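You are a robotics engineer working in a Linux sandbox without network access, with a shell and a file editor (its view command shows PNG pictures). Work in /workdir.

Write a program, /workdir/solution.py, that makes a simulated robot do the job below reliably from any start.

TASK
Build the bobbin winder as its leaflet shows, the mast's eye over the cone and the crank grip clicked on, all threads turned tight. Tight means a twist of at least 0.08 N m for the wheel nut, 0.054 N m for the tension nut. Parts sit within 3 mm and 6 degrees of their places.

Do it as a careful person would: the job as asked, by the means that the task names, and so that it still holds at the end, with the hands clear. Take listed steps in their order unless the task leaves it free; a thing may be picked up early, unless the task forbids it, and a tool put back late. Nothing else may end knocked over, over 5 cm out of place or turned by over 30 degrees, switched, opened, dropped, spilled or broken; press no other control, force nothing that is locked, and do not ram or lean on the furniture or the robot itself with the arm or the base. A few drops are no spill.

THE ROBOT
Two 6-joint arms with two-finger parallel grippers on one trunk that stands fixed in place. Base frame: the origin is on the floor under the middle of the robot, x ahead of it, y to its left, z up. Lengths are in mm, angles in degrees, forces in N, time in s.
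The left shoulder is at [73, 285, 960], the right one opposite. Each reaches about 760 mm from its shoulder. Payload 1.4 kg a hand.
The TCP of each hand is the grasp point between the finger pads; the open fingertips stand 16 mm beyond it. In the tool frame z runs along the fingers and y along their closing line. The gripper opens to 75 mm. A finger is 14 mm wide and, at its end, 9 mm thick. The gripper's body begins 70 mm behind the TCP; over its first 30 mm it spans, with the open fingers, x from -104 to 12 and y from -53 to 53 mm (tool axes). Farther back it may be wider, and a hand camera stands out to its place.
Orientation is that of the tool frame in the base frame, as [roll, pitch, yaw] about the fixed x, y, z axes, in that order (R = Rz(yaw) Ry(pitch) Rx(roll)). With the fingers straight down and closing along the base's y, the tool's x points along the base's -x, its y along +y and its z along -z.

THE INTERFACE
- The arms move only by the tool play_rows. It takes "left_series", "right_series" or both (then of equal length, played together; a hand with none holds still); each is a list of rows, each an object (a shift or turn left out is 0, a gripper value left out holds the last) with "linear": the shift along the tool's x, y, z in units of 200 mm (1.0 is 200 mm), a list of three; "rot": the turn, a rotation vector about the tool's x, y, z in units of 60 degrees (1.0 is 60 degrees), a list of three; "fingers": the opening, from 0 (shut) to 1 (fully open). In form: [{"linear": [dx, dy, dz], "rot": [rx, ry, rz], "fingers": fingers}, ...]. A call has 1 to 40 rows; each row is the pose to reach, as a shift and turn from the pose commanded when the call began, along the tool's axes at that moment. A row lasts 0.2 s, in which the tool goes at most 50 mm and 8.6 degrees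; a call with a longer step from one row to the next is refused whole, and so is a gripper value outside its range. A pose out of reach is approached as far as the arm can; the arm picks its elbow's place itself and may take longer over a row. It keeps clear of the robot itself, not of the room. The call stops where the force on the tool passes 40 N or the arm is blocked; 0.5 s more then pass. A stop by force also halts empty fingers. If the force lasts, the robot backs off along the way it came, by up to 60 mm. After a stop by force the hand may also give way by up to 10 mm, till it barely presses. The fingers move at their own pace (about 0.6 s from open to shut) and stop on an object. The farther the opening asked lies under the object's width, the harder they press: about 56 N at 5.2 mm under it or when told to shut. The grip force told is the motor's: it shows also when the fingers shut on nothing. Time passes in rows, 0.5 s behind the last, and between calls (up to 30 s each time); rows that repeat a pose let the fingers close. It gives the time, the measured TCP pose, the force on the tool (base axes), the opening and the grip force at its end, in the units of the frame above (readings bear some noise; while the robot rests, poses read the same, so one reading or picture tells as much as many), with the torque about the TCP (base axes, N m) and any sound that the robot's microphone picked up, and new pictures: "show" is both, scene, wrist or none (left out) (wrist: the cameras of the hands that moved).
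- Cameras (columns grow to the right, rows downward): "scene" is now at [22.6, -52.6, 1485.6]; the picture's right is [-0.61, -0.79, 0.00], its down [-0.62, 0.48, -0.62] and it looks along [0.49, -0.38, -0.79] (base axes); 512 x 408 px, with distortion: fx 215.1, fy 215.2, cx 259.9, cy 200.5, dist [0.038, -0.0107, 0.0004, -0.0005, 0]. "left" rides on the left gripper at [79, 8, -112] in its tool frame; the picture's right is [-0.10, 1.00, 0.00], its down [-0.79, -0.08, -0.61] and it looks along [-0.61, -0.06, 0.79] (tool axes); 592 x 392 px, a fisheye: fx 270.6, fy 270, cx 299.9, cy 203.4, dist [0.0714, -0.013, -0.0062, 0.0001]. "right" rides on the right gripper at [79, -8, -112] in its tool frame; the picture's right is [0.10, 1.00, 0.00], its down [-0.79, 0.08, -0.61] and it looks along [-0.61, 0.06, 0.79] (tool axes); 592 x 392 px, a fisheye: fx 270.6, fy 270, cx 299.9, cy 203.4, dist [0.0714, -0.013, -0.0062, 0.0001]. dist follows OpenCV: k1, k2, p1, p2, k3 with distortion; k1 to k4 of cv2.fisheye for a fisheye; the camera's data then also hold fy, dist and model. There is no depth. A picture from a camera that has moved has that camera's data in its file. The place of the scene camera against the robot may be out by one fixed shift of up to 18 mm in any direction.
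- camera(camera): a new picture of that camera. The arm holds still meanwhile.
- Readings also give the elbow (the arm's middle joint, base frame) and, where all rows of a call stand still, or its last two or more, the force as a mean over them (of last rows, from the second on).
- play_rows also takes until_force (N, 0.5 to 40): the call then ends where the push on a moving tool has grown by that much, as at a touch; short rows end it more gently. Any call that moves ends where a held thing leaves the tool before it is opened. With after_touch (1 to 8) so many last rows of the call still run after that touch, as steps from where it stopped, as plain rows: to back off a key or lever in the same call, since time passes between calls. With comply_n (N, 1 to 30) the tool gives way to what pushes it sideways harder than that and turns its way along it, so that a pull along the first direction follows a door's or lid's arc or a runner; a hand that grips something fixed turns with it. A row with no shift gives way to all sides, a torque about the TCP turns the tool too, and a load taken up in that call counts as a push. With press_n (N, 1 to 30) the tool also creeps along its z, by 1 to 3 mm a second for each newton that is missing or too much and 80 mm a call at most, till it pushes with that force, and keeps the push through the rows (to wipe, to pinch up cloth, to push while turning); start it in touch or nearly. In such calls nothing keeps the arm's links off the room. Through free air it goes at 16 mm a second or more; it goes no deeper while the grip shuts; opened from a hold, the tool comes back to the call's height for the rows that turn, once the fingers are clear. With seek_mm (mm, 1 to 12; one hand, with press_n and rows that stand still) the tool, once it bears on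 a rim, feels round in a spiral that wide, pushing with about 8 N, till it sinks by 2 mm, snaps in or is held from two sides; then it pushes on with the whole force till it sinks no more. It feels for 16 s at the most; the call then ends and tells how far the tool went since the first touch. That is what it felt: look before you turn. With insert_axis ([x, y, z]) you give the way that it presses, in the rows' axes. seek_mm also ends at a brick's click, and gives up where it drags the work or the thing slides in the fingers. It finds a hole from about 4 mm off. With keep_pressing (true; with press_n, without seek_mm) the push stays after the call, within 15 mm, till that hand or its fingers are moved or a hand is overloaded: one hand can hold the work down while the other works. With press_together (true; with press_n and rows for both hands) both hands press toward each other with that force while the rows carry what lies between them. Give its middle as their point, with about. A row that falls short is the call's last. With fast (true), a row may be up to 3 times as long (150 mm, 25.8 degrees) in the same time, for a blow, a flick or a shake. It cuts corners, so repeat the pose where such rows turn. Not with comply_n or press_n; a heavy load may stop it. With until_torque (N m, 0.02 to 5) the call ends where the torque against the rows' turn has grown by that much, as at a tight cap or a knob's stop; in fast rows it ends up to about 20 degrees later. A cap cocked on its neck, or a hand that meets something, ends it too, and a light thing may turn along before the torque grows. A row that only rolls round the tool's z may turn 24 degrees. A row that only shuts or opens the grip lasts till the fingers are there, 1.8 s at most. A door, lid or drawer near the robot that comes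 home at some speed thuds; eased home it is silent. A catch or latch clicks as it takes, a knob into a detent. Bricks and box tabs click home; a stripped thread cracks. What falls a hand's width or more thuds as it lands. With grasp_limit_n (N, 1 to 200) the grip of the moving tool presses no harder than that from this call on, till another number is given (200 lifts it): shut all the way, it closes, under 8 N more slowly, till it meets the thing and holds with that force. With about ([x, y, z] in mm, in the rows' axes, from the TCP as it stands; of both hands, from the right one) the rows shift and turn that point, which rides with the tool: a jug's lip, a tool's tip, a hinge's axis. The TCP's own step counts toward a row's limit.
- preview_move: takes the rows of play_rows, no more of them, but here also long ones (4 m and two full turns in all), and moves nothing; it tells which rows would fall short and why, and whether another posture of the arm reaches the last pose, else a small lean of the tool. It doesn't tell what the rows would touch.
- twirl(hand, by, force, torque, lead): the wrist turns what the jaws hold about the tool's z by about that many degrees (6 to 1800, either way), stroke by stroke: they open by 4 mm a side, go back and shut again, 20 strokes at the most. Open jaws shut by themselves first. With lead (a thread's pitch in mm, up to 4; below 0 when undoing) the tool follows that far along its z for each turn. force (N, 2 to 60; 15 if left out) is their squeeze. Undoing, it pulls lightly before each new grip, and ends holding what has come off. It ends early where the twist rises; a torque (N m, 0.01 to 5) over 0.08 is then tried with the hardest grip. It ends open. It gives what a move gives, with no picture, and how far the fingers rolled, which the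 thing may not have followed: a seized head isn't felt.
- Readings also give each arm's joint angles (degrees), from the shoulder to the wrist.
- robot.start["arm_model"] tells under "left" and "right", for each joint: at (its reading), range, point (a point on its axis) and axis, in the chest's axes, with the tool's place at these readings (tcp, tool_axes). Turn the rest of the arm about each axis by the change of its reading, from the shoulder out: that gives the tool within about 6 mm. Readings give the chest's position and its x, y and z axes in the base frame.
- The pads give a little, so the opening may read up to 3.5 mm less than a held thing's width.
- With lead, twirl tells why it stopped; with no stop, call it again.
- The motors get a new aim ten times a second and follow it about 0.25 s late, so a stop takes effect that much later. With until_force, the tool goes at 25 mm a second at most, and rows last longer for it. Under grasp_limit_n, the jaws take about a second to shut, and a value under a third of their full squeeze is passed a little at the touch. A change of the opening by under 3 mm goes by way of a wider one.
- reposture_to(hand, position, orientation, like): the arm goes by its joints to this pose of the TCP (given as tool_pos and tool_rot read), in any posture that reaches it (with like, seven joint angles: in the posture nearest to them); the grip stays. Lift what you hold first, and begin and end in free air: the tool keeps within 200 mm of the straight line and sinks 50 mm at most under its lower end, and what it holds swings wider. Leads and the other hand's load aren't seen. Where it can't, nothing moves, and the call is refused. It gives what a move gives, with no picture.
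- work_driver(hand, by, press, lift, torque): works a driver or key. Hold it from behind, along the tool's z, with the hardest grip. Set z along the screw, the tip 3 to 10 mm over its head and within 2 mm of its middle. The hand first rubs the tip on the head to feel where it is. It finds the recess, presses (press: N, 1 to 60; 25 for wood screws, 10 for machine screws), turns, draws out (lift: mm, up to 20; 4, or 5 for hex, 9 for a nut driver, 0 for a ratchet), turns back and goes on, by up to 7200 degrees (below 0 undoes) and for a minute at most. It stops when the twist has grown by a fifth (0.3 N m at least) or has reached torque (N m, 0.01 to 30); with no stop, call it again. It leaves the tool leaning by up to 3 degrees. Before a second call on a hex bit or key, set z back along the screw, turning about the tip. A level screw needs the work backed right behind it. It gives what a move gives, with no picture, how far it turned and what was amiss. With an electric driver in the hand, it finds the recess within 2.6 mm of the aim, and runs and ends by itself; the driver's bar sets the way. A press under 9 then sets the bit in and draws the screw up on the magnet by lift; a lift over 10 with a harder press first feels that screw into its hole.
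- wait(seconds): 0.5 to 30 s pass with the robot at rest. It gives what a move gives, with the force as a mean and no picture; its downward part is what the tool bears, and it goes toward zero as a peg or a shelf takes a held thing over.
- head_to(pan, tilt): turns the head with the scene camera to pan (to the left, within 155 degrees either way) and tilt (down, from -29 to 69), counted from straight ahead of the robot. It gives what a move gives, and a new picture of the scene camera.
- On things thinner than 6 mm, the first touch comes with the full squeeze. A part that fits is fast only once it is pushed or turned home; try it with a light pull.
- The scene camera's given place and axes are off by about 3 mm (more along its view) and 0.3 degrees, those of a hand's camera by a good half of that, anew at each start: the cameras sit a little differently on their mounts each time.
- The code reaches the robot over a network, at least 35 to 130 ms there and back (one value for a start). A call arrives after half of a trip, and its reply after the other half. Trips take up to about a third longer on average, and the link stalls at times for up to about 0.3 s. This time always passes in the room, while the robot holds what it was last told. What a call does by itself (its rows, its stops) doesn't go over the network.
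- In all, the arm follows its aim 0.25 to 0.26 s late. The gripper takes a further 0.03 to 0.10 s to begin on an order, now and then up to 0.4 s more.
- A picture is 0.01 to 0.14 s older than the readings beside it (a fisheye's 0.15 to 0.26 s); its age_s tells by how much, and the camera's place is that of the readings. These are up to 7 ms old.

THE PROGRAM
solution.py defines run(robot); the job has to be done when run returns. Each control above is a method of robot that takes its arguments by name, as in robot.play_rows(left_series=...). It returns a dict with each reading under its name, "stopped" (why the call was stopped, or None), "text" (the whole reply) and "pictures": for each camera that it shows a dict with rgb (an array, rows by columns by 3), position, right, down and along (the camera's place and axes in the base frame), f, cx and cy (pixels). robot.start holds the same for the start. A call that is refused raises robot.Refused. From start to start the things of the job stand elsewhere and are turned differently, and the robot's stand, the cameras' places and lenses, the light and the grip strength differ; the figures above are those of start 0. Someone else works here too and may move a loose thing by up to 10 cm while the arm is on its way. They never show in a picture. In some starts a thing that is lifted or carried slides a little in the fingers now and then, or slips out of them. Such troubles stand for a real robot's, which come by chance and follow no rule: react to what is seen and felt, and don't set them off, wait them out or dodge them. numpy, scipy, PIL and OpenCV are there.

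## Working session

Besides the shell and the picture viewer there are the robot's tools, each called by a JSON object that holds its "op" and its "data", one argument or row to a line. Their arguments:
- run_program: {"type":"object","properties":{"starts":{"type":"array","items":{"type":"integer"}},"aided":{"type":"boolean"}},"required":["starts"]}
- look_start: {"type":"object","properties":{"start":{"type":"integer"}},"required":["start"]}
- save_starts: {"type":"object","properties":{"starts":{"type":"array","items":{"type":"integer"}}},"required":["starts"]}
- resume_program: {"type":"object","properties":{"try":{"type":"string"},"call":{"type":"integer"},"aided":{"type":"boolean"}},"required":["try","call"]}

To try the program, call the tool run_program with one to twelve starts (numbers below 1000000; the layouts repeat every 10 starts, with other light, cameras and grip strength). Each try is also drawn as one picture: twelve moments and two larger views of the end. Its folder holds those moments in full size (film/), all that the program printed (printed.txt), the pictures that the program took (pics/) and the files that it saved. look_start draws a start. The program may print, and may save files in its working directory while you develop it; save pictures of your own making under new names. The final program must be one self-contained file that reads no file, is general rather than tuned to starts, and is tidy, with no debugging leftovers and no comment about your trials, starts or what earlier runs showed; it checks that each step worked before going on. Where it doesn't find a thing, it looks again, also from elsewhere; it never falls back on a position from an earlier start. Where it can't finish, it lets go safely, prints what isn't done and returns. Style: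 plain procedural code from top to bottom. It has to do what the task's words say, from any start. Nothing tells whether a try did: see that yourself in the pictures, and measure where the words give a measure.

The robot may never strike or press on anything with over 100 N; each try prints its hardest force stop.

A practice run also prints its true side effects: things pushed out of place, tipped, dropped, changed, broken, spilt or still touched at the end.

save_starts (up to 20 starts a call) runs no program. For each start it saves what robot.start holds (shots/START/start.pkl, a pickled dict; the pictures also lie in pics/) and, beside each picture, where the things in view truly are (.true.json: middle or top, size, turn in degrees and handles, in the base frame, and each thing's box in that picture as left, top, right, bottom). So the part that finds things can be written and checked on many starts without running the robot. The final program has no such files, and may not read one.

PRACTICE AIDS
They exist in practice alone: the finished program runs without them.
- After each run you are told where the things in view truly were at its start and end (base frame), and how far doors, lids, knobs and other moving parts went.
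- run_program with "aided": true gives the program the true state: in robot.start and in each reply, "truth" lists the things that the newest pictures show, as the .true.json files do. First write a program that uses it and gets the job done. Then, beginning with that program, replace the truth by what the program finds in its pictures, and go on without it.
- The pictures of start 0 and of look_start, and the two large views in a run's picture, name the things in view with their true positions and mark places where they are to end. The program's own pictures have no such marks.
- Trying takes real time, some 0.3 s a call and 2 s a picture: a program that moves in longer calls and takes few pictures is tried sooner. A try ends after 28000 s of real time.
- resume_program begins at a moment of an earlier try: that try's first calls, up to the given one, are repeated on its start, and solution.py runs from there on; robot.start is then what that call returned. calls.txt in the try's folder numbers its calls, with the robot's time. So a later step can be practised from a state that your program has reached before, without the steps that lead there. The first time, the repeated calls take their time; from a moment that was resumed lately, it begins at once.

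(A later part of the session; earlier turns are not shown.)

```bash
cd /workdir; sed -n 350,680p src/h_handle.py
```

```text
def bear_down(work, newtons):
    push_down(work.hand, work.part.in_hand[:3, 3], newtons)


def rub(work, middle, radius, newtons=2.5):
    """Presses the part down and rubs its foot to and fro through this middle, in all directions."""
    beat = np.arange(1, 40)[:, None] * np.pi / 3
    angle = beat / 13 + job.rng.uniform(0, np.pi)
    way = np.hstack([np.cos(angle), np.sin(angle), 0 * angle]) * (beat < beat[-1])
    twist = 5 * np.sin(beat[:, 0] * 4 / 13) * (work.part.kind == "mast")
    tools = pose(place=radius * np.sin(beat) * way) @ tool_over(work, (*middle[:2], foot_of(work)[2]), twist)
    force_through(work.hand, loaded(work.hand, tools, work.part.in_hand[:3, 3], newtons * (0.2 * np.cos(beat - 0.5) * way - UP)))


def withdraw(work):
    """Lifts the part off the mouth, gently. If it doesn't come, it counts as mounted."""
    relax(work.hand)
    foot = foot_of(work)
    for height in np.linspace(foot[2], work.clear, int((work.clear - foot[2]) / 9) + 2)[1:]:
        press(work.hand, tool_over(work, (*foot[:2], height), turned_by(work)), 3)
        if foot_of(work)[2] < height - 11:
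            set_seat(work.part, inv(work.offset) @ where(work.part))
            raise Trouble(f"the {work.part.kind} is stuck")
    work.part.seat = None


def has_entered(work):
    if -3.5 < foot_of(work)[2] < -2:
        bear_down(work, 4)
    return foot_of(work)[2] < -3.5


def lower_cone(work):
    """The cone's wide mouth needs no search: it is led down by sight and centred on its seat. Tells whether it got there."""
    aim, start = np.zeros(3), foot_of(work)[2] - work.seat
    for height in [h for h in (50, 32, 16, 5) if h < start + 6] + [-1, 4, -1, 4, -1]:
        press(work.hand, tool_over(work, aim + (work.seat + height) * UP), 4)
        foot = measure(work, True)
        if foot[2] - work.seat > height + 8:
            return False
        if height < 0 and norm(foot[:2]) < 1.3:
            break
        aim = np.clip(aim - 0.6 * foot, -4, 4) * (1, 1, 0)
    return True


def lower(work):
    """Lowers the entered part bit by bit; where it snags, it is pressed harder and rubbed.

    Tells whether it got to its seat or, the first time, so far in that it can be left to drop there.
    """
    kind, snags = work.part.kind, 0
    if kind == "seat":
        set_seat(first("rod"), rod_pose())
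        work.mouth = work.offset @ mouth_of(work.step)
    middle = np.clip(0.5 * foot_of(work), -1.5, 1.5) * (1, 1, 0) * (kind != "seat")
    for _ in range(30):
        before = foot_of(work)[2]
        if before - work.seat > 3:
            press(work.hand, tool_over(work, middle + max(before - 9, work.seat - 1) * UP), 3)
            if before - foot_of(work)[2] > 3:
                continue
        bear_down(work, (4 if before - work.seat < 5 else 3) + 2 * snags)
        foot = measure(work, True)
        astray = norm(foot[:2]) > (5.5 if kind == "spring" else 12)
        if foot[2] - work.seat < 1.8 - min(GRIPS[kind][1][0], 0) + 0.5 * snags:
            return not astray
        if before - foot[2] < 2:
            snags += 1
            if snags > (3 if foot[2] < -6 else 1):
                return foot[2] < (-14 if kind == "mast" else -8) and not astray and work.part.seat is None
            rub(work, middle * (snags % 2 == 0), 1.5 + 0.5 * snags, 2 + 0.5 * snags)
    return False


def has_clicked():
    return [sound for sound in job.heard if sound in ("heard: snap", "heard: pop")][-1:] == ["heard: snap"]


def click_on(work):
    """Presses the crank grip until it clicks; the wheel may have turned along."""
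    for newtons in (4, 8, 14, 22):
        bear_down(work, newtons)
        if has_clicked():
            foot, wheel = measure(work, True), first("wheel")
            set_seat(wheel, wheel.T @ turn("z", heading(apply(inv(wheel.T) @ mouth_of(work.step), foot))))
            return True
    return False


def goes_home(work):
    """Whether the part that is pressed on the mouth has entered, and could then be brought to its seat."""
    return has_entered(work) and {"crank grip": click_on, "cone": lower_cone}.get(work.part.kind, lower)(work)


def turned_by(work):
    """How far the hand has turned clockwise from the start of its stroke."""
    return wrap(work.yaw - heading((inv(work.mouth) @ where(work.part))[:3, 0]) - 80) + 80


def swing(work, place, to, sink=0.0, newtons=0.0, **options):
    """Turns the hand about the nut's axis to this point of its stroke; meanwhile it sinks and presses."""
    share = np.linspace(0, 1, int(abs(to - turned_by(work)) / 7.4) + 2)[1:]
    tools = tool_over(work, place - sink * share[:, None] * UP, to + (turned_by(work) - to) * (1 - share))
    return force_through(work.hand, loaded(work.hand, tools, work.part.in_hand[:3, 3], -newtons * UP), **options)


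def holds_fast(work):
    """Tries with a light pull whether the nut has caught its thread."""
    relax(work.hand)
    before = measure(work, True)
    press(work.hand, shift(0, 0, 9) @ tool(work.hand))
    return measure(work, True)[2] - before[2] < 2.5


def catches(work, middle):
    """Turns the nut that is pressed on the thread by a stroke; tells whether it has caught."""
    rub(work, middle, 1.0)
    swing(work, np.r_[middle[:2], foot_of(work)[2]], work.stroke, newtons=2.5)
    return holds_fast(work)


def tighten(work):
    """Turns the nut that has caught, stroke by stroke, until the twist rises early in a stroke that follows a stop."""
    hand, nut, stopped = work.hand, work.part, False
    relax(hand)
    place = foot_of(work) * (0.5, 0.5, 1)
    for _ in range(int(4500 / work.stroke)):
        set_seat(nut, mouth_of(work.step) @ shift(0, 0, place[2]))
        grip(hand, GRIPS[nut.kind][0] + 10)
        swing(work, place, 0)
        grip(hand, 0, 35)
        if job.arms[hand].width < 0.7 * GRIPS[nut.kind][0]:
            break
        reply = swing(work, place, work.stroke, work.stroke / 360, until_torque=2.5 * work.step.twist)
        if reply["stopped"] and stopped and turned_by(work) < 60 and measure(work, True)[2] - work.seat < 3:
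            return
        stopped, place[2] = bool(reply["stopped"]), max(place[2] - turned_by(work) / 360, work.seat - 0.5)
    raise Trouble(f"the {nut.kind} didn't get tight")


def likeliest(errors, belief):
    """The middle of the densest cluster of weighted errors."""
    near = np.exp(-0.5 * np.sum((errors[:300, None, :2] - errors[:, :2]) ** 2, -1) / 0.7 ** 2) * belief
    weights = near[np.argmax(near.sum(1))]
    return weights @ errors / weights.sum()


def likely_errors(work):
    """Samples of how far the held part's foot may lie from where it seems: mostly along the camera's ray, or where the mast swings."""
    T, along, aside = inv(work.mouth) @ tool(work.hand), 1.2 + 0.3 * work.part.slid, 0.35
    way = unit(foot_of(work) - (T @ mount(work.hand))[:3, 3])
    if work.part.kind == "mast":
        way, along, aside = np.cross(T[:3, 1], UP), along + 0.8, 0.7
    return aside * job.rng.standard_t(3, (2000, 3)) + along * job.rng.standard_t(3, (2000, 1)) * way


def search_mouth(work):
    """Lands the held part on the mouth, and rubs it over the rim where it doesn't drop in; tells whether it went home or caught.

    A picture hardly tells how far along the camera's ray the part lies. The height of a touch does, and each miss
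    rules some errors out.
    """
    hand, twist, errors = work.hand, work.step.twist, likely_errors(work)
    belief, drift = np.ones(len(errors)), np.zeros(3)
    for attempt in range(7):
        follow(hand, way_down(hand, tool_over(work, 5 * UP - drift), 7))
        if not attempt:
            drift = np.clip(0.5 * measure(work), -1.5, 1.5) * (1, 1, 0)
        land(hand, tool_over(work, -drift), work.part.in_hand[:3, 3], 2.5)
        if not twist and goes_home(work):
            return True
        foot = measure(work, True)
        drift = np.clip(drift + 0.4 * foot, -2.5, 2.5) * (1, 1, 0)
        belief = belief * (np.exp(-0.5 * ((foot - work.error + errors)[:, 2] - 0.1) ** 2 / 0.7 ** 2) + 0.1)
        work.error, middle = likeliest(errors, belief), -0.5 * drift
        if twist and norm(foot_of(work)[:2]) < 2 and catches(work, middle):
            return True
        for radius in (2, 2.7) if not twist and foot_of(work)[2] > -5 else ():
            rub(work, middle, radius + 0.2 * attempt)
            if goes_home(work):
                return True
            middle = np.clip(middle - 0.6 * foot_of(work), -3.5, 3.5)
        belief = belief * (1 - 0.6 * np.exp(-0.5 * np.sum((errors - work.error)[:, :2] ** 2, 1) / (0.6 if twist else 1.0) ** 2))
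        work.error = likeliest(errors, belief)
        withdraw(work)
        slide(hand, tool_over(work, work.clear * UP), 14)
        measure(work)
    return False


def put_on(work):
    """Brings the held part to its seat, from where it already is if it has been let go there; a nut only onto its thread."""
    step, job.heard = work.step, []
    if work.part.seat is not None:
        measure(work, True)
        if holds_fast(work) if step.twist else goes_home(work):
            return
        withdraw(work)
    travel(work.hand, tool_over(work, (step.top - step.mouth + work.clear) * UP))
    measure(work)
    if not (lower_cone if step.kind == "cone" else search_mouth)(work):
        withdraw(work)
        raise Trouble(f"the {step.kind} didn't go on")


def fit_mounted(views, part, step, yaw):
    """Fits of a part that was let go over its place: resting there, and ever higher up."""
    rests = mouth_of(step) @ shift(0, 0, step.rest - step.mouth) @ turn("z", yaw + np.arange(0, 360, 90 if part.kind == "mast" else 360))
    fits = [fit_seated(views, part, T) for T in rests]
    best = np.argmax([found.score + 0.05 * (found is fits[0]) for found in fits])
    return [fits[best]] + [fit_seated(views, part, rests[best] @ shift(0, 0, rise)) for rise in np.arange(3, 2 + step.mouth - step.rest, 3)]


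def is_seated(part, step, views):
    """Looks from up to three sides whether the part that was let go sits in its place; if not, notes where it is."""
    yaw = 90 * np.round(yaw_on_base(part.T) / 90) if part.kind == "mast" else yaw_on_base(part.T)
    rest, tall = mouth_of(step) @ shift(0, 0, step.rest - step.mouth) @ turn("z", yaw), part.kind in ("rod", "cone", "mast")
    for count in (1, 2, 3):
        set_seat(part, rest)
        if len(views) < count:
            views.append(look_at(middle_of(part), 200 + 40 * tall, HANDS, views, [part], 1 - 0.35 * tall))
        anchor(views[-1])
        if count > 1 or part.kind not in ("rod", "mast"):
            fits = fit_mounted(views, part, step, yaw)
            best = max(fits, key=lambda found: found.score + 0.12 * (found is fits[0]))
            if best.score > 0.42 and norm((best.T - rest)[:3, 3]) < (2 if part.kind == "cone" else 2.5):
                set_seat(part, best.T)
                return True
    guesses = []
    for T, doubt, search in [(best.T, 0.5, 0)] + [(rest, 8, 16)] * (not tall):
        suppose(part, T, doubt)
        guesses.append(judge(views, part, search))
    best = max(guesses, key=lambda guess: guess.rating)
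    if best.rating > 0.52:
        set_seat(part, best.T)
        return norm((best.T - rest)[:3, 3]) < 2
    job.unknown = [(s, 0.0) for s in placed(part.shape, rest)]
    try:
        find_again(part)
    except Trouble:
        print(f"The {part.kind} shows poorly in its place, and nowhere else.")
        set_seat(part, rest)
    job.unknown = []
    return part.seat is not None


def eye_is_over_cone(mast):
    yaw = 90 * round(yaw_on_base(mast.T) / 90) % 360
    mast.wrong_yaws += [yaw] if yaw else []
    return yaw == 0


def fit_on(part, step):
    """One attempt at a step of the leaflet; tells whether the part then sits in its place."""
    hand = next((hand for hand in HANDS if job.arms[hand].holds is part), None)
    if not hand and part.seat is None and part.T is not None and norm((part.T - mouth_of(step))[:2, 3]) < 20:
        seated = is_seated(part, step, []) and not step.twist
    else:
        if step.host == "wheel" and not hand:
            inspect_crank()
        work = plan_work(hand or fetch(part, step), part, step)
        put_on(work)
        if step.twist:
            tighten(work)
        set_seat(part, mouth_of(step) @ shift(0, 0, work.seat) @ turn("z", work.yaw))
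        let_go(work.hand)
        seated = step.kind == "crank grip" and has_clicked() or is_seated(part, step, [look(work.hand)])
    recalibrate()
    if step.kind == "crank grip":
        return seated and has_clicked()
    return seated and (step.kind != "mast" or eye_is_over_cone(part))


def recover(keep=None):
    """Gets both hands clear after trouble, and free of any part but keep."""
    for hand, arm in job.arms.items():
        part = arm.holds
        try:
            if part and part.seat is None and has_hold(hand):
                if part is not keep:
                    put_away(hand)
            elif part or not is_parked(hand):
                let_go(hand)
        except Trouble as trouble:
            print(f"The {hand} hand didn't get clear: {trouble}")


def do_step(step):
    part = next(thing for thing in job.things if thing.kind == step.kind and not thing.done)
    for job.attempt in range(10):
        try:
            if job.attempt:
                find_base_again()
            part.done = fit_on(part, step)
            if part.done:
                return
        except Trouble as trouble:
            print(f"Trying the {step.kind} again: {trouble}")
            recover(part if job.attempt % 2 == 0 or part.kind == "rod" else None)
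    raise Trouble(f"the {step.kind} could not be fitted")


def get_ready():
    for job.attempt in range(4):
        try:
            find_parts(survey_room())
            job.unknown = []
            return
        except Trouble as trouble:
            print(f"Looking round again: {trouble}")
            recover()
    raise Trouble("the work place could not be surveyed")


def run(robot):
    to_do = list(STEPS)
    try:
        wake(robot)
        get_ready()
        while to_do:
            do_step(to_do[0])
            to_do.pop(0)
    except Trouble as trouble:
        print(f"Not done ({trouble}):", ", ".join(step.kind for step in to_do))
        recover()
    for hand in HANDS:
        try:
            park(hand)
        except Trouble as trouble:
            print(f"The {hand} hand isn't parked: {trouble}")
```

```bash
cd /workdir; cat src/d_see.py
```

```text
# ------------------------------------------------------------------ pictures

# Ridges of the +y finger that show in its hand's camera, from the pad outward.
FINGER_BACK = np.array([(5.9, 2.7, 14.7), (7.75, 6.4, -14.3), (8.4, 14.5, -35.3)])
FINGER_FRONT = np.array([(-6.4, 0, 14.7), (-17.1, 0, 2.7), (-34.6, 0, -24.3)])


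def camera_pose(picture):
    left, _, right = np.linalg.svd(np.column_stack([picture["right"], picture["down"], picture["along"]]))
    return pose(left @ right, picture["position"])


def project(view, points):
    """Pixels of points that are given in the camera's frame."""
    lens, k = view.lens, view.lens["dist"]
    x, y, z = np.moveaxis(points, -1, 0)
    r = np.hypot(x, y) + 1e-9
    if lens["model"] == "fisheye":
        angle = np.minimum(np.arctan2(r, z), 1.5)
        scale = angle * np.polyval([*k[::-1], 1], angle ** 2) / r
        x, y = x * scale, y * scale
    else:
        x, y = x / np.maximum(z, r / 1.8), y / np.maximum(z, r / 1.8)
        q = x * x + y * y
        scale = np.polyval([k[4], k[1], k[0], 1], q)
        x, y = x * scale + 2 * k[2] * x * y + k[3] * (q + 2 * x * x), y * scale + k[2] * (q + 2 * y * y) + 2 * k[3] * x * y
    return np.stack([x * lens["f"] + lens["cx"], y * lens["fy"] + lens["cy"]], -1)


def pixels(view, points):
    return project(view, apply(inv(view.T), points))


def rays(view, uv):
    """Directions in the base frame of these pixels."""
    lens = view.lens
    matrix = np.array([[lens["f"], 0, lens["cx"]], [0, lens["fy"], lens["cy"]], [0, 0, 1]])
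    undistort = cv2.fisheye.undistortPoints if lens["model"] == "fisheye" else cv2.undistortPoints
    xy = undistort(np.array(uv, float).reshape(-1, 1, 2), matrix, np.array(lens["dist"], float))[:, 0]
    return unit(np.column_stack([xy, np.ones(len(xy))])) @ view.T[:3, :3].T


def at_height(view, uv, z):
    along = rays(view, uv)
    return view.T[:3, 3] + along * ((z - view.T[2, 3]) / np.minimum(along[:, 2:], -0.02))


def sample(image, uv, smooth=cv2.INTER_LINEAR):
    """The image's values at these pixels; zero outside it."""
    flat = np.reshape(uv, (-1, 2)).astype(np.float32)
    padded = np.resize(flat, (len(flat) // 1024 + 1, 1024, 2))
    values = cv2.remap(image, padded, None, smooth).reshape(-1, *image.shape[2:])
    return values[:len(flat)].reshape(np.shape(uv)[:-1] + image.shape[2:])


def shown(view, uv):
    return sample(view.open, uv, cv2.INTER_NEAREST) > 0


def mount(hand, fault=None):
    """The camera's pose in the tool frame."""
    arm = job.arms[hand]
    return arm.mount @ motion((arm.fault if fault is None else fault)[..., 6:12])


def eye_of(view, fault=None):
    return tool_at(view.hand, view.q + bend(view.hand, view.q, view.play, fault), fault) @ mount(view.hand, fault)


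def slopes_of(image):
    logs = cv2.GaussianBlur(np.log(image.astype(np.float32) + 20), (0, 0), 0.9)
    return cv2.Sobel(logs, -1, 1, 0) / 8, cv2.Sobel(logs, -1, 0, 1) / 8


def only_orange(view):
    """The view of how orange things are, in which light and shade make no edges."""
    r, _, b = np.moveaxis(view.rgb.astype(np.float32), 2, 0)
    image = np.dstack([60 + 250 * np.clip((r - b) / (r + b + 15), 0, 0.75), 150 + 0 * r, 150 + 0 * r])
    return Record(**{**vars(view), "rgb": image, "slopes": slopes_of(image)})


def view_of(picture, hand=None):
    """A picture with its camera's pose and a mask of the pixels that the hand leaves open."""
    lens = {key: picture[key] for key in ("f", "fy", "cx", "cy", "dist", "model")}
    view = Record(rgb=picture["rgb"], slopes=slopes_of(picture["rgb"]), lens=lens, hand=hand, T=camera_pose(picture), maps={})
    view.open = np.zeros(view.rgb.shape[:2], np.uint8)
    view.open[3:-3, 3:-3] = 1
    if hand:
        arm = job.arms[hand]
        view.q, view.play, view.width = arm.q, arm.play, arm.width
        view.T = eye_of(view)
        rows, columns = np.indices(view.open.shape)
        view.open[np.hypot(columns - lens["cx"], rows - lens["cy"]) > 300] = 0
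        hidden = np.zeros_like(view.open)
        hidden[272:, 125:475] = 1
        outline = np.vstack([[(6, 0, 15)], FINGER_BACK, [(8, 23, -48), (8, 26, -66), (-20, 20, -75), (-60, 0, -62)], FINGER_FRONT[::-1]])
        for side in (1, -1):
            finger = (outline + [0, arm.width / 2, 0]) * [1, side, 1]
            cv2.fillPoly(hidden, [project(view, apply(inv(mount(hand)), finger)).round().astype(np.int32)], 1)
        view.open[cv2.dilate(hidden, np.ones((5, 5), np.uint8)) > 0] = 0
    return view


def look(hand):
    return view_of(job.robot.camera(camera=hand)["pictures"][hand], hand)


# ------------------------------------------------------------------ outlines

def circuit(s, gap):
    """Centres and outward directions of points round a solid."""
    a, b = s.half
    count = max(4, int(np.pi / 2 * s.r.max() / gap)) if s.r.max() > 1 else 1
    corners = np.array([(a, b), (-a, b), (-a, -b), (a, -b), (a, b)])
    centres, angles = [], []
    for k in range(4):
        straight = int(np.ceil(norm(corners[k + 1] - corners[k]) / gap))
        share = np.r_[np.zeros(count), (np.arange(straight) + 0.5) / max(straight, 1)]
        centres.append(corners[k] + share[:, None] * (corners[k + 1] - corners[k]))
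        angles.append((k + np.r_[(np.arange(count) + 0.5) / count, np.ones(straight)]) * np.pi / 2)
    centres, angles = np.vstack(centres), np.concatenate(angles)
    return np.column_stack([centres, 0 * angles]), np.column_stack([np.cos(angles), np.sin(angles), 0 * angles])


def solid_edges(s, eye, gap):
    """Rows of place, tangent, outward direction and weight (1 for the outline, 0.5 for a ridge)."""
    eye = apply(inv(s.T), eye)
    centres, out = circuit(s, gap)
    r, z = np.r_[s.bore, s.r, s.bore, s.bore], np.r_[s.z[0], s.z, s.z[-1], s.z[0]]
    dr, dz = np.diff(r), np.diff(z)
    length = np.hypot(dr, dz) + 1e-9
    nr, nz = dz / length, -dr / length
    facing = nr[:, None] * (np.sum((eye - centres) * out, 1) - r[:-1, None]) + nz[:, None] * (eye[2] - z[:-1, None])
    rows = []
    for i in range(1, len(r) - (1 if s.bore else 2)):
        below, above = facing[i - 1] > 0, facing[i] > 0
        if dr[i - 1] * dz[i] - dz[i - 1] * dr[i] > 0:
            sharp = nr[i - 1] * nr[i] + nz[i - 1] * nz[i] < 0.75
            rows.append(np.column_stack([centres + r[i] * out + z[i] * UP, np.cross(UP, out),
                                         unit((nr[i - 1] + nr[i]) * out + (nz[i - 1] + nz[i]) * UP),
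                                         np.where(below != above, 1, 0.5)])[(below != above) | (below & sharp)])
    corner = abs(out[:, :2]).min(1) > 1e-6
    for i in np.flatnonzero(dz[:len(r) - 3] > 1.5):
        before, after = np.roll(facing[i], 1), np.roll(facing[i], -1)
        lines = [(out[k], centres[k], 0.5) for k in np.flatnonzero(corner & (before > 0) & (after > 0) & (r[i] < 1))]
        for k in np.flatnonzero((facing[i] > 0) != (after > 0)):
            share, j = facing[i, k] / (facing[i, k] - after[k]), (k + 1) % len(out)
            lines.append((unit(out[k] + share * (out[j] - out[k])), centres[k if corner[k] else j], 1))
        for side, centre, weight in lines:
            count = int(length[i] / gap) + 1
            along = (np.arange(count)[:, None] + 0.5) / count
            rest = np.r_[unit(dr[i] * side + dz[i] * UP), nr[i] * side + nz[i] * UP, weight]
            rows.append(np.column_stack([centre + (r[i] + along * dr[i]) * side + (z[i] + along * dz[i]) * UP, np.tile(rest, (count, 1))]))
    E = np.vstack(rows)
    return np.column_stack([apply(s.T, E[:, :3]), E[:, 3:6] @ s.T[:3, :3].T, E[:, 6:9] @ s.T[:3, :3].T, E[:, 9]])


def hides(s, points, eye, grow=0.0):
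    """Which points the solid hides from the eye."""
    back = inv(s.T)
    points = apply(back, points)
    way = apply(back, eye) - points
    way[abs(way) < 1e-6] = 1e-6
    wide = s.half + s.r.max() + grow
    a, b = (np.r_[-wide, s.z[0] - grow] - points) / way, (np.r_[wide, s.z[-1] + grow] - points) / way
    enter, leave = np.maximum(np.minimum(a, b).max(1), 0), np.minimum(np.maximum(a, b).min(1), 1)
    hit = leave > enter
    if hit.any():
        share = enter[hit, None] + (leave - enter)[hit, None] * (np.arange(24) + 0.5) / 24
        inside = points[hit, None] + share[..., None] * way[hit, None]
        radius = norm(np.maximum(abs(inside[..., :2]) - s.half, 0), axis=-1)
        hit[hit] = ((radius < np.interp(inside[..., 2], s.z, s.r) + grow) & (radius >= s.bore - grow)).any(1)
    return hit


def outline(view, shape, T, cover=()):
    """The edges of a shape at T that neither it nor the solids in cover hide, in the shape's frame."""
    eye = apply(inv(T), view.T[:3, 3])
    gap = np.clip(norm(eye) / 130, 1, 3)
    E = np.vstack([solid_edges(s, eye, gap * (2.5 if s.half.max() > 20 else 1)) for s in shape if s.shows])
    for s in shape:
        E = E[~hides(s, E[:, :3] + 0.3 * E[:, 6:9] + 0.3 * unit(eye - E[:, :3]), eye)]
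    for s in cover:
        E = E[~hides(s, apply(T, E[:, :3] + 2.5 * unit(eye - E[:, :3])), view.T[:3, 3], 0.8)]
    return E


def in_picture(view, E, T):
    """Pixels and outward normals of edge points."""
    seen = inv(view.T) @ T
    uv, ahead, outside = project(view, apply(seen, E[:, :3] + 0.1 * np.array([0 * E[:, :3], E[:, 3:6], E[:, 6:9]])))
    normal = unit(ahead - uv)[:, ::-1] * [1, -1]
    return uv, normal * np.where(np.sum(normal * (outside - uv), 1) < 0, -1, 1)[:, None]


def nearest_edges(image, uv, normal, reach):
    """Distance along each normal to the likeliest edge in the picture, and that edge's contrast."""
    offsets = np.arange(-reach - 1, reach + 1.01, 0.5)
    colours = sample(image, uv[:, None] + offsets[:, None] * normal[:, None], cv2.INTER_CUBIC)
    slope = norm(colours[:, 2:] - colours[:, :-2], axis=2)
    contrast = (slope / (colours[:, 1:-1].mean(2) + 25))[:, 1:-1]
    contrast = contrast * ((slope[:, 1:-1] >= slope[:, :-2]) & (slope[:, 1:-1] > slope[:, 2:]))
    best = np.argmax(np.clip(contrast, 0, 0.15) ** 0.5 * np.exp(-0.5 * (offsets[2:-2] / (0.6 * reach)) ** 2), 1)
    i = np.arange(len(uv))
    a, b, c = slope[i, best], slope[i, best + 1], slope[i, best + 2]
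    return offsets[best + 2] + 0.25 * np.clip((a - c) / np.minimum(a - 2 * b + c, -1e-6), -1, 1), contrast[i, best]


def fit_edges(view, edges_at, T, spread, reaches, expected=None):
    """Fits edges to the picture from the pose T on. spread is the doubt about the expected pose.

    Gives the pose, what the picture tells about it (info), the share of edges that were met
    (score) and their number.
    """
    image, expected, grown = view.rgb.astype(np.float32), T if expected is None else expected, 0.0
    prior = np.zeros((7, 7))
    prior[:6, :6], prior[6, 6] = inv(spread) if np.ndim(spread) == 2 else np.diag(1 / np.square(spread)), 1 / 0.3 ** 2
    for reach in reaches:
        E, uv, normal = edges_at(T)
        if len(E) < 8:
            return Record(T=expected, info=np.zeros((6, 6)), score=0.0, count=0, view=view)
        offset, contrast = nearest_edges(image, uv, normal, reach)
        offset = offset - grown
        met = np.clip(contrast / 0.06, 0, 1) ** 2 / (1 + (offset / (0.3 * reach + 0.2)) ** 2) ** 2
        moved = project(view, apply(inv(view.T) @ T, E[:, :3] + 0.05 * np.eye(3)[:, None]))
        slopes = np.sum((moved - uv) * normal, -1).T / 0.05
        J = np.column_stack([np.radians(np.cross(E[:, :3], slopes)), slopes, np.ones(len(E))])
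        weight = met * E[:, 9] / (0.45 * reach) ** 2
        info = J.T @ (J * weight[:, None])
        step = np.linalg.solve(info + prior, J.T @ (weight * offset) - prior @ np.r_[step_of(inv(expected) @ T), grown])
        T, grown = T @ motion(step[:6]), grown + step[6]
    info = info[:6, :6] - np.outer(info[6, :6], info[6, :6]) / (info[6, 6] + prior[6, 6])
    return Record(T=T, info=info, score=np.average(met, weights=E[:, 9]), count=len(E), view=view)


def visible_edges(view, shape, T, cover):
    E = outline(view, shape, T, cover)
    uv, normal = in_picture(view, E, T)
    keep = shown(view, uv)
    return E[keep], uv[keep], normal[keep]


def outline_strength(view, shape, T, poses, cover):
    """How strongly the picture shows the outline that the shape has at T, when it is moved to each of these poses."""
    E, _, normal = visible_edges(view, shape, T, cover)
    if len(E) <= 8:
        return np.zeros(len(poses))
    some = slice(None, None, len(E) // 110 + 1)
    places = pixels(view, apply(poses, E[some, :3]))
    across = sample(view.slopes[0], places) * normal[some, :1] + sample(view.slopes[1], places) * normal[some, 1:]
    return (np.minimum(norm(across, axis=-1), 0.1) * shown(view, places)) @ E[some, 9] / E[some, 9].sum()


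def fit(view, shape, T, spread, search=0.0, cover=(), guesses=(np.eye(4),)):
    """Fits a shape that is expected at T. Each guess about it is first shifted by up to search mm on the level."""
    starts, distance = [(0, T)], norm(T[:3, 3] - view.T[:3, 3])
    reaches = (7, 5, 4, 3, 3, 2, 2) if len(guesses) > 1 else (4, 3, 3, 2, 2)
    if shape is SHAPES["cone"] and norm((T - view.T)[:2, 3]) > 0.35 * distance:
        view, shape, reaches = only_orange(view), WINDING, (9, 6, 4, 3, 2, 2)
    if search:
        grid = np.arange(0, search + 0.1, distance / 200)
        grid = np.r_[-grid[:0:-1], grid]
        shifts = np.stack(np.meshgrid(grid, grid, [0]), -1).reshape(-1, 3)
        for start in T @ np.array(guesses):
            scores = outline_strength(view, shape, start, pose(place=shifts) @ start, cover)
            scores *= 1 - 0.2 * (norm(shifts, axis=1) / search) ** 2
            for _ in range(max(3 // len(guesses), 1) if scores.any() else 0):
                best = shifts[np.argmax(scores)]
                starts.append((scores.max(), shift(*best) @ start))
                scores[norm(shifts - best, axis=1) < distance / 70] = 0
    starts.sort(key=lambda start: -start[0])
    return max((fit_edges(view, lambda at: visible_edges(view, shape, at, cover), start, spread, reaches, T)
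                for rating, start in starts[:4] if rating >= 0.8 * starts[0][0]), key=lambda found: found.score)


def leaning(views, shape, T, most, cover):
    """The pose T, leaned about its foot by up to most degrees to where the pictures show the shape best."""
    tips = np.stack(np.meshgrid(*[np.linspace(-1, 1, 25)] * 2), -1).reshape(-1, 2)
    tips = tips[norm(tips, axis=1) <= 1]
    poses = T @ motion(np.pad(most * tips, ((0, 0), (0, 4))))
    scores = sum(outline_strength(view, shape, T, poses, cover) for view in views)
    return poses[np.argmax((scores + 0.001) * (1 - 0.1 * norm(tips, axis=1)))]


def fit_fingers(view):
    rows = []
    for ridge, out in ((FINGER_BACK, (0, 1, 0)), (FINGER_FRONT, (-1, -1, 0))):
        for a, b in zip(ridge, ridge[1:]):
            points = a + np.linspace(0.08, 0.92, 12)[:, None] * (b - a) + [0, view.width / 2, 0]
            rows.append(np.column_stack([points, np.tile(np.r_[unit(b - a), out, 1], (12, 1))]))
    E = np.vstack(rows)
    E = np.vstack([E, E * [1, -1, 1, 1, -1, 1, 1, -1, 1, 1]])
    return fit_edges(view, lambda at: (E, *in_picture(view, E, at)), view.T @ inv(mount(view.hand)),
                     (0.3, 0.3, 0.3, 2, 2, 2), (8, 6, 4, 3, 2, 2))


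# ------------------------------------------------------------------ calibration

def remember(found, site=None):
    """Keeps a fit for the calibration: of a thing that stands at this site, or of the hand's own fingers."""
    view = found.view
    doubt = np.array([0.15, 0.15, 0.15, 0.6, 0.6, 0.6] if site else [0.1, 0.1, 0.1, 0.5, 0.5, 0.5])
    weight = found.info - found.info @ np.linalg.solve(found.info + np.diag(doubt ** -2), found.info)
    job.sightings.append(Record(hand=view.hand, q=view.q, play=view.play, seen=inv(view.T) @ found.T,
                                weight=weight, site=site, slopes=None))


def sighting_miss(s, fault):
    if s.site is None:
        return step_of(mount(s.hand, fault) @ s.seen)
    return step_of(inv(s.site.T) @ eye_of(s, fault) @ s.seen)


def calibrate():
    """Adjusts both arms' faults, and the sites, to all sightings."""
    sites, size = list({id(s.site): s.site for s in job.sightings if s.site}.values()), len(USUAL_FAULT)
    column = {id(site): 2 * size + 3 * i for i, site in enumerate(sites)}
    prior = np.r_[np.tile(FAULT_SPREAD, 2), np.full(3 * len(sites), 30.0)] ** -2
    for _ in range(3):
        info = np.diag(prior)
        pull = prior * np.concatenate([USUAL_FAULT - job.arms[hand].fault for hand in HANDS] + [np.zeros(3 * len(sites))])
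        for s in job.sightings:
            fault = job.arms[s.hand].fault
            miss = sighting_miss(s, fault)
            if s.slopes is None:
                s.slopes = (sighting_miss(s, fault + 0.01 * np.eye(size)) - miss).T / 0.01
            J, used = s.slopes, size * HANDS.index(s.hand) + np.arange(size)
            if s.site:
                J, used = np.column_stack([J, -np.eye(6)[:, 2:5]]), np.r_[used, column[id(s.site)] + np.arange(3)]
            weight = s.weight / (1 + miss @ s.weight @ miss / 20)
            info[np.ix_(used, used)] += J.T @ weight @ J
            pull[used] -= J.T @ weight @ miss
        step = np.linalg.solve(info, pull)
        for i, hand in enumerate(HANDS):
            job.arms[hand].fault = job.arms[hand].fault + step[size * i:size * (i + 1)]
        for site in sites:
            site.T = site.T @ motion(np.r_[0, 0, step[column[id(site)]:][:3], 0])
```

```bash
cd /workdir; cat src/e_room.py
```

```text
# ------------------------------------------------------------------ the room

LEAFLET_WIDTH, LEAFLET_LEAN = 416.0, 20.0
LEAFLET = [solid([(0.1, 0), (0.1, 312)], at=turn("y", LEAFLET_LEAN) @ shift(1.5, 0, 0), half=(1.5, LEAFLET_WIDTH / 2))]
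TRUNK = [(box((-250, -400, 800), (165, 400, 855)), 8.0)] + [
    (solid([(55, -110), (55, 40)], at=shift(*shoulder(hand))), 8.0) for hand in HANDS]


def flat_map(view, frame, xs, ys):
    """The picture laid on a grid in the frame's xy plane, as log colours; NaN where it shows nothing."""
    x, y = np.meshgrid(xs, ys, indexing="ij")
    uv = pixels(view, apply(frame, np.stack([x, y, 0 * x], -1)))
    return np.where(shown(view, uv)[..., None], np.log(sample(view.rgb, uv).astype(np.float32) + 10), np.nan)


def band(grey, rows, columns):
    """For each cell, the mean over a rectangle that is given relative to it."""
    mean = cv2.blur(grey, (columns[1] - columns[0], rows[1] - rows[0]))
    return np.roll(mean, (-(rows[0] + rows[1]) // 2, -(columns[0] + columns[1]) // 2), (0, 1))


def best_place(view, centre, yaws, reach, rate, z=0.0):
    """The level pose round centre that rate likes best; rate gets a grey map with cells of 4 mm."""
    grid, best = np.arange(-reach - 300, reach + 300, 4.0), (-np.inf, None)
    for yaw in yaws:
        frame = shift(centre[0], centre[1], TABLE) @ turn("z", yaw)
        grey = flat_map(view, frame @ shift(0, 0, z), grid, grid).mean(2)
        scores = rate(np.nan_to_num(grey, nan=np.nanmedian(grey)).astype(np.float32))[75:-75, 75:-75]
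        i, j = np.unravel_index(np.argmax(scores), scores.shape)
        if scores[i, j] > best[0]:
            best = scores[i, j], frame @ shift(grid[i + 75], grid[j + 75], 0)
    return best


def rate_base(grey):
    """A dark, even plate of 260 x 100 mm with something lighter on all sides."""
    inside = np.maximum.reduce([band(grey, (a, a + 15), (-10, 10)) for a in (-30, -15, 0, 15)])
    sides = [band(grey, (a, a + 28), c) for a in (-28, 0) for c in ((-19, -15), (15, 19))]
    sides += [band(grey, r, (-10, 10)) for r in ((-39, -35), (35, 39))]
    steps = np.minimum(np.array(sides) - inside, 0.5)
    return steps.mean(0) + steps.min(0)


def rate_leaflet(grey):
    """The light foot of the leaflet, with the darker table before it."""
    steps = [band(grey, (0, 3), (c, c + 26)) - band(grey, (-3, 0), (c, c + 26)) for c in range(-52, 52, 26)]
    return np.minimum(steps, 0.7).mean(0)


def centre_leaflet(view, leaflet):
    """Shifts the leaflet along its foot to where its two sides show."""
    ys, half = np.arange(-340, 340, 2.0), int(LEAFLET_WIDTH / 4)
    grey = flat_map(view, leaflet @ turn("y", LEAFLET_LEAN - 90), np.arange(10, 150, 4.0), ys).mean(2)
    rise = np.clip(np.nan_to_num(grey[:, 4:] - grey[:, :-4]), -0.5, 0.5).sum(0)
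    return leaflet @ shift(0, ys[half + 2:][np.argmax(rise[:-2 * half] - rise[2 * half:])], 0)


def find_tape(view):
    """The bench's frame: on the rightmost yellow tape, with x along it and away from the robot."""
    ys, found = np.arange(-700, 500, 3.0), []
    for yaw in np.arange(-85, 85, 1.0):
        r, g, b = np.moveaxis(flat_map(view, turn("z", yaw) @ shift(0, 0, TABLE), np.arange(200, 900, 8.0), ys), 2, 0)
        yellow = np.nan_to_num(g - b - abs(r - g))
        ridge = np.clip(yellow - np.maximum(np.roll(yellow, 5, 1), np.roll(yellow, -5, 1)), -0.02, 0.25).mean(0)
        found += [(score, yaw, y) for score, y in zip(np.convolve(ridge, [0.25, 0.5, 0.25], "same"), ys) if score > 0.02]
    score, yaw, y = max(found, default=(0, 0, 0))
    score, yaw, y = max([f for f in found if f[0] > 0.6 * score and f[2] < y - 300] or [(score, yaw, y)])
    return score, turn("z", yaw) @ shift(0, y, TABLE)


def find_bench(view):
    """The poses of the bench (level with the leaflet's foot), the leaflet and the base, or None."""
    tape_score, bench = find_tape(view)
    yaw = heading(bench[:3, 0])
    leaflet_score, leaflet = max((best_place(view, apply(bench, (x, -250, 0)), yaw + np.arange(-7, 8), 100, rate_leaflet)
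                                  for x in (550, 700, 850)), key=lambda found: found[0])
    leaflet = centre_leaflet(view, leaflet)
    bench = bench @ shift((inv(bench) @ leaflet)[0, 3], 0, 0)
    _, base = best_place(view, apply(bench, (-170, -220, 0)), range(0, 180, 5), 140, rate_base, 15)
    base_score, base = best_place(view, base[:3, 3], heading(base[:3, 0]) + np.arange(-4, 5), 16, rate_base, 15)
    return (bench, leaflet, base) if tape_score > 0.04 and leaflet_score > 0.3 and base_score > 0.25 else None


def find_wall(views, bench):
    """How far right of the tape the table meets the side wall."""
    ys, steps = np.arange(-650, -550, 2.0), 0
    for view in views:
        grey = flat_map(view, bench, np.arange(-380, 120, 5.0), ys).mean(2)
        steps = steps + np.clip(np.nan_to_num(np.roll(grey, 3, 1) - np.roll(grey, -3, 1)), -0.3, 0.3).sum(0)
    return -ys[4:-4][np.argmax(np.convolve(steps, np.ones(5), "same")[4:-4])]


def set_room(bench, leaflet, wall, doubt):
    """Notes the fixed obstacles, each with a padding for the doubt about its place."""
    job.bench, job.leaflet, job.wall = bench, leaflet, wall
    other_leaflet = [solid([(0.1, 0), (0.1, 312)], at=turn("y", LEAFLET_LEAN) @ shift(1.5, 380, 0), half=(1.5, 300))]
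    job.room = [(box((-400, -1200, 700), (1500, 1200, TABLE)), 0.0), *TRUNK,
                (placed([box((-1500, -wall - 200, -100), (900, -wall, 900))], bench)[0], doubt),
                (placed(LEAFLET, leaflet)[0], doubt), (placed(other_leaflet, bench)[0], 22.0)]


def sight_gaps(eyes, target, slabs):
    """How narrowly the line from each eye to the target passes the obstacles."""
    share = np.linspace(0.1, 0.88, 20)[:, None]
    return clearance(eyes[..., None, :] + share * (target - eyes[..., None, :]), np.zeros(20), slabs, 15.0).min(-1)


def viewpoints(hand, target, distances):
    """Free tool poses from which the hand's camera shows the target above the fingers."""
    distance, tilt, yaw = (a.ravel() for a in np.meshgrid(distances, range(-30, 50, 10), range(-60, 61, 15)))
    middle = apply(job.arms[hand].mount, unit(np.array([0, -0.38, 1])) * distance[:, None])
    tools = shift(*target) @ pointing(heading(target - shoulder(hand)) + yaw, tilt) @ pose(place=-middle)
    tools = tools[gaps_at(hand, tools, 75, obstacles(hand, parked=True), load_of(hand)).min(-1) > 25]
    return tools[sight_gaps((tools @ mount(hand))[:, :3, 3], target, slabs_of(TRUNK)) > 0] if len(tools) else tools


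def rate_views(hand, target, distance, before, skip, steepness):
    """Viewpoints and their costs: best from this distance, this steeply, and not as in the pictures before."""
    tools = viewpoints(hand, target, distance * np.array([1, 1.2, 1.5, 1.9]))
    if not len(tools):
        return tools, np.zeros(0)
    eyes = (tools @ mount(hand))[:, :3, 3]
    away = unit(eyes - target)
    cost = norm(eyes - target, axis=1) / distance + 1.2 * abs(steepness - away[:, 2]) + (joints_for(hand, tools)[:, 5] / 130) ** 2
    cost += np.maximum(10 - sight_gaps(eyes, target, obstacles(skip=skip, room=False)), 0) / 8
    for view in before:
        cost += np.maximum(0.7 - norm(away - unit(view.T[:3, 3] - target), axis=1), 0) * 2
    return tools, cost + job.rng.uniform(0, 0.15 * job.attempt, len(cost))


def look_at(target, distance, hands=HANDS, before=(), skip=(), steepness=1.0):
    """A picture of the target from the hand that sees it best."""
    options = [(cost + 0.15 * is_parked(hand), hand, T) for hand in hands
               for T, cost in zip(*rate_views(hand, target, distance, before, skip, steepness))]
    if not options:
        raise Trouble("no hand can look at that place")
    _, hand, T = min(options, key=lambda option: option[0])
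    travel(hand, T, None if job.arms[hand].holds else 75)
    return look(hand)


def scan_bench():
    """Pictures that cover the bench between the leaflet, the wall and the other kit."""
    targets = [apply(job.bench, (x, y, 10)) for y, xs in zip(np.linspace(30, 110 - job.wall, 3), [(-130, -320), (-320, -130), (-70, -300)])
               for x in xs]
    return [look_at(target, 270) for target in targets]


def others(thing, near, reach=260):
    """The solids of the other things round a place."""
    return [s for t in job.things if t is not thing and t.T is not None and norm(where(t)[:2, 3] - near[:2]) < reach
            for s in placed(t.shape, where(t))]


def sight_base(view, search=0.0, keep=True):
    """Fits the base in a picture, widening the search as needed, and keeps a good fit for the calibration."""
    base, cover = job.base, others(job.base, job.base.T[:3, 3])
    found = fit(view, base.shape, base.T, (0.6, 0.6, 0.6, 3, 3, 2), 0, cover)
    if search > 0 or found.score < 0.55 and found.count > 70:
        guesses = ([np.eye(4)] if not search else turn("z", np.arange(-24, 25, 3)) if search > 60 else
                   [turn("z", a) @ shift(0, 0, z) for a in (-6, -3, 0, 3, 6) for z in (-12, 0, 12)])
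        again = fit(view, base.shape, base.T, (3, 3, 4, 30, 30, 12), search or 8, cover if search < 60 else (), guesses)
        found = again if again.score > found.score + 0.02 else found
    found.good = found.score > 0.5 and found.count > 70
    if found.good and keep:
        remember(found, base)
    return found


def where(thing):
    for hand, arm in job.arms.items():
        if arm.holds is thing:
            return tool(hand) @ thing.in_hand
    return thing.T


def calibrate_arm(hand):
    """Looks at the base from several sides; gives the pictures."""
    spots, views, been = viewpoints(hand, job.base.T[:3, 3], (230, 300, 380, 470)), [], []
    if not len(spots):
        return views
    distance = norm(spots[:, :3, 3] - job.base.T[:3, 3], axis=1)
    distance, joints = distance + job.rng.uniform(0, 60 * job.attempt, len(spots)), joints_for(hand, spots)
    been.append(np.argmin(abs(distance - 220) + 3 * abs(joints[:, 5]) + abs(lean(spots) - 170)))
    for _ in range(5):
        been.append(np.argmax(norm(joints[:, None] - joints[been], axis=2).min(1) - 0.15 * distance))
    for spot in spots[been[:1] + sorted(been[1:], key=lambda i: joints[i, 5])]:
        travel(hand, spot, 75)
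        view = look(hand)
        fingers = fit_fingers(view)
        if fingers.score > 0.45:
            remember(fingers)
        known = sum(s.hand == hand and s.site is job.base for s in job.sightings)
        if not any(s.site for s in job.sightings):
            job.base.T = max((job.base.T @ turn("z", a) for a in (0, 180)),
                             key=lambda T: fit(view, job.base.shape, T, (3, 3, 4, 30, 30, 10), 45).score)
        sight_base(view, 45 if known < 2 else 20)
        calibrate()
        views.append(view)
    return views


def new_thing(kind, T=None):
    thing = Record(kind=kind, shape=SHAPES[kind], T=T, doubt=None, seat=None, done=False, wrong_yaws=[], missed=[])
    job.things.append(thing)
    return thing


def wake(robot):
    """Takes over the robot's start readings and draws both arms back."""
    vars(job).clear()
    vars(job).update(robot=robot, things=[], sightings=[], heard=[], room=TRUNK, unknown=[], attempt=0, rng=np.random.default_rng(0), arms={
        hand: Record(q=None, aim=None, play=0.0, fault=USUAL_FAULT, holds=None) for hand in HANDS})
    note_readings(robot.start)
    for hand, arm in job.arms.items():
        arm.mount = inv(arm.aim) @ camera_pose(robot.start["pictures"][hand])
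    for hand in HANDS:
        take_over(hand)
    for hand in HANDS:
        slide(hand, parking(hand), 25)


def survey_room():
    """Finds the bench and the base with the head camera, then calibrates both arms on the base."""
    first, job.things, job.sightings = job.robot.start["head pan, tilt"][0], [], []
    for pan, tilt in ((first, 55), (first - 20, 50), (first + 20, 50), (0, 45)):
        scene = view_of(call("head_to", pan=pan, tilt=tilt)["pictures"]["scene"])
        found = find_bench(scene)
        if found:
            break
    else:
        raise Trouble("the bench and the winder's base were not found")
    bench, leaflet, base = found
    wall = find_wall([scene], bench)
    set_room(bench, leaflet, wall, 25.0)
    job.base, views = new_thing("base", base), []
    job.unknown = [(placed([box((-430, -wall, 0), (0, 150, 80))], bench)[0], 0.0)]
    for hand in sorted(HANDS, key=lambda h: norm(shoulder(h) - base[:3, 3])):
        views += calibrate_arm(hand)[:1]
    for view in scan_bench():
        sight_base(view, 20)
        views.append(view)
    calibrate()
    for view in views:
        view.T = eye_of(view)
    offset = shift(*(job.base.T - base)[:3, 3])
    set_room(offset @ bench, offset @ leaflet, find_wall(views, offset @ bench), 7.0)
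    return views
```

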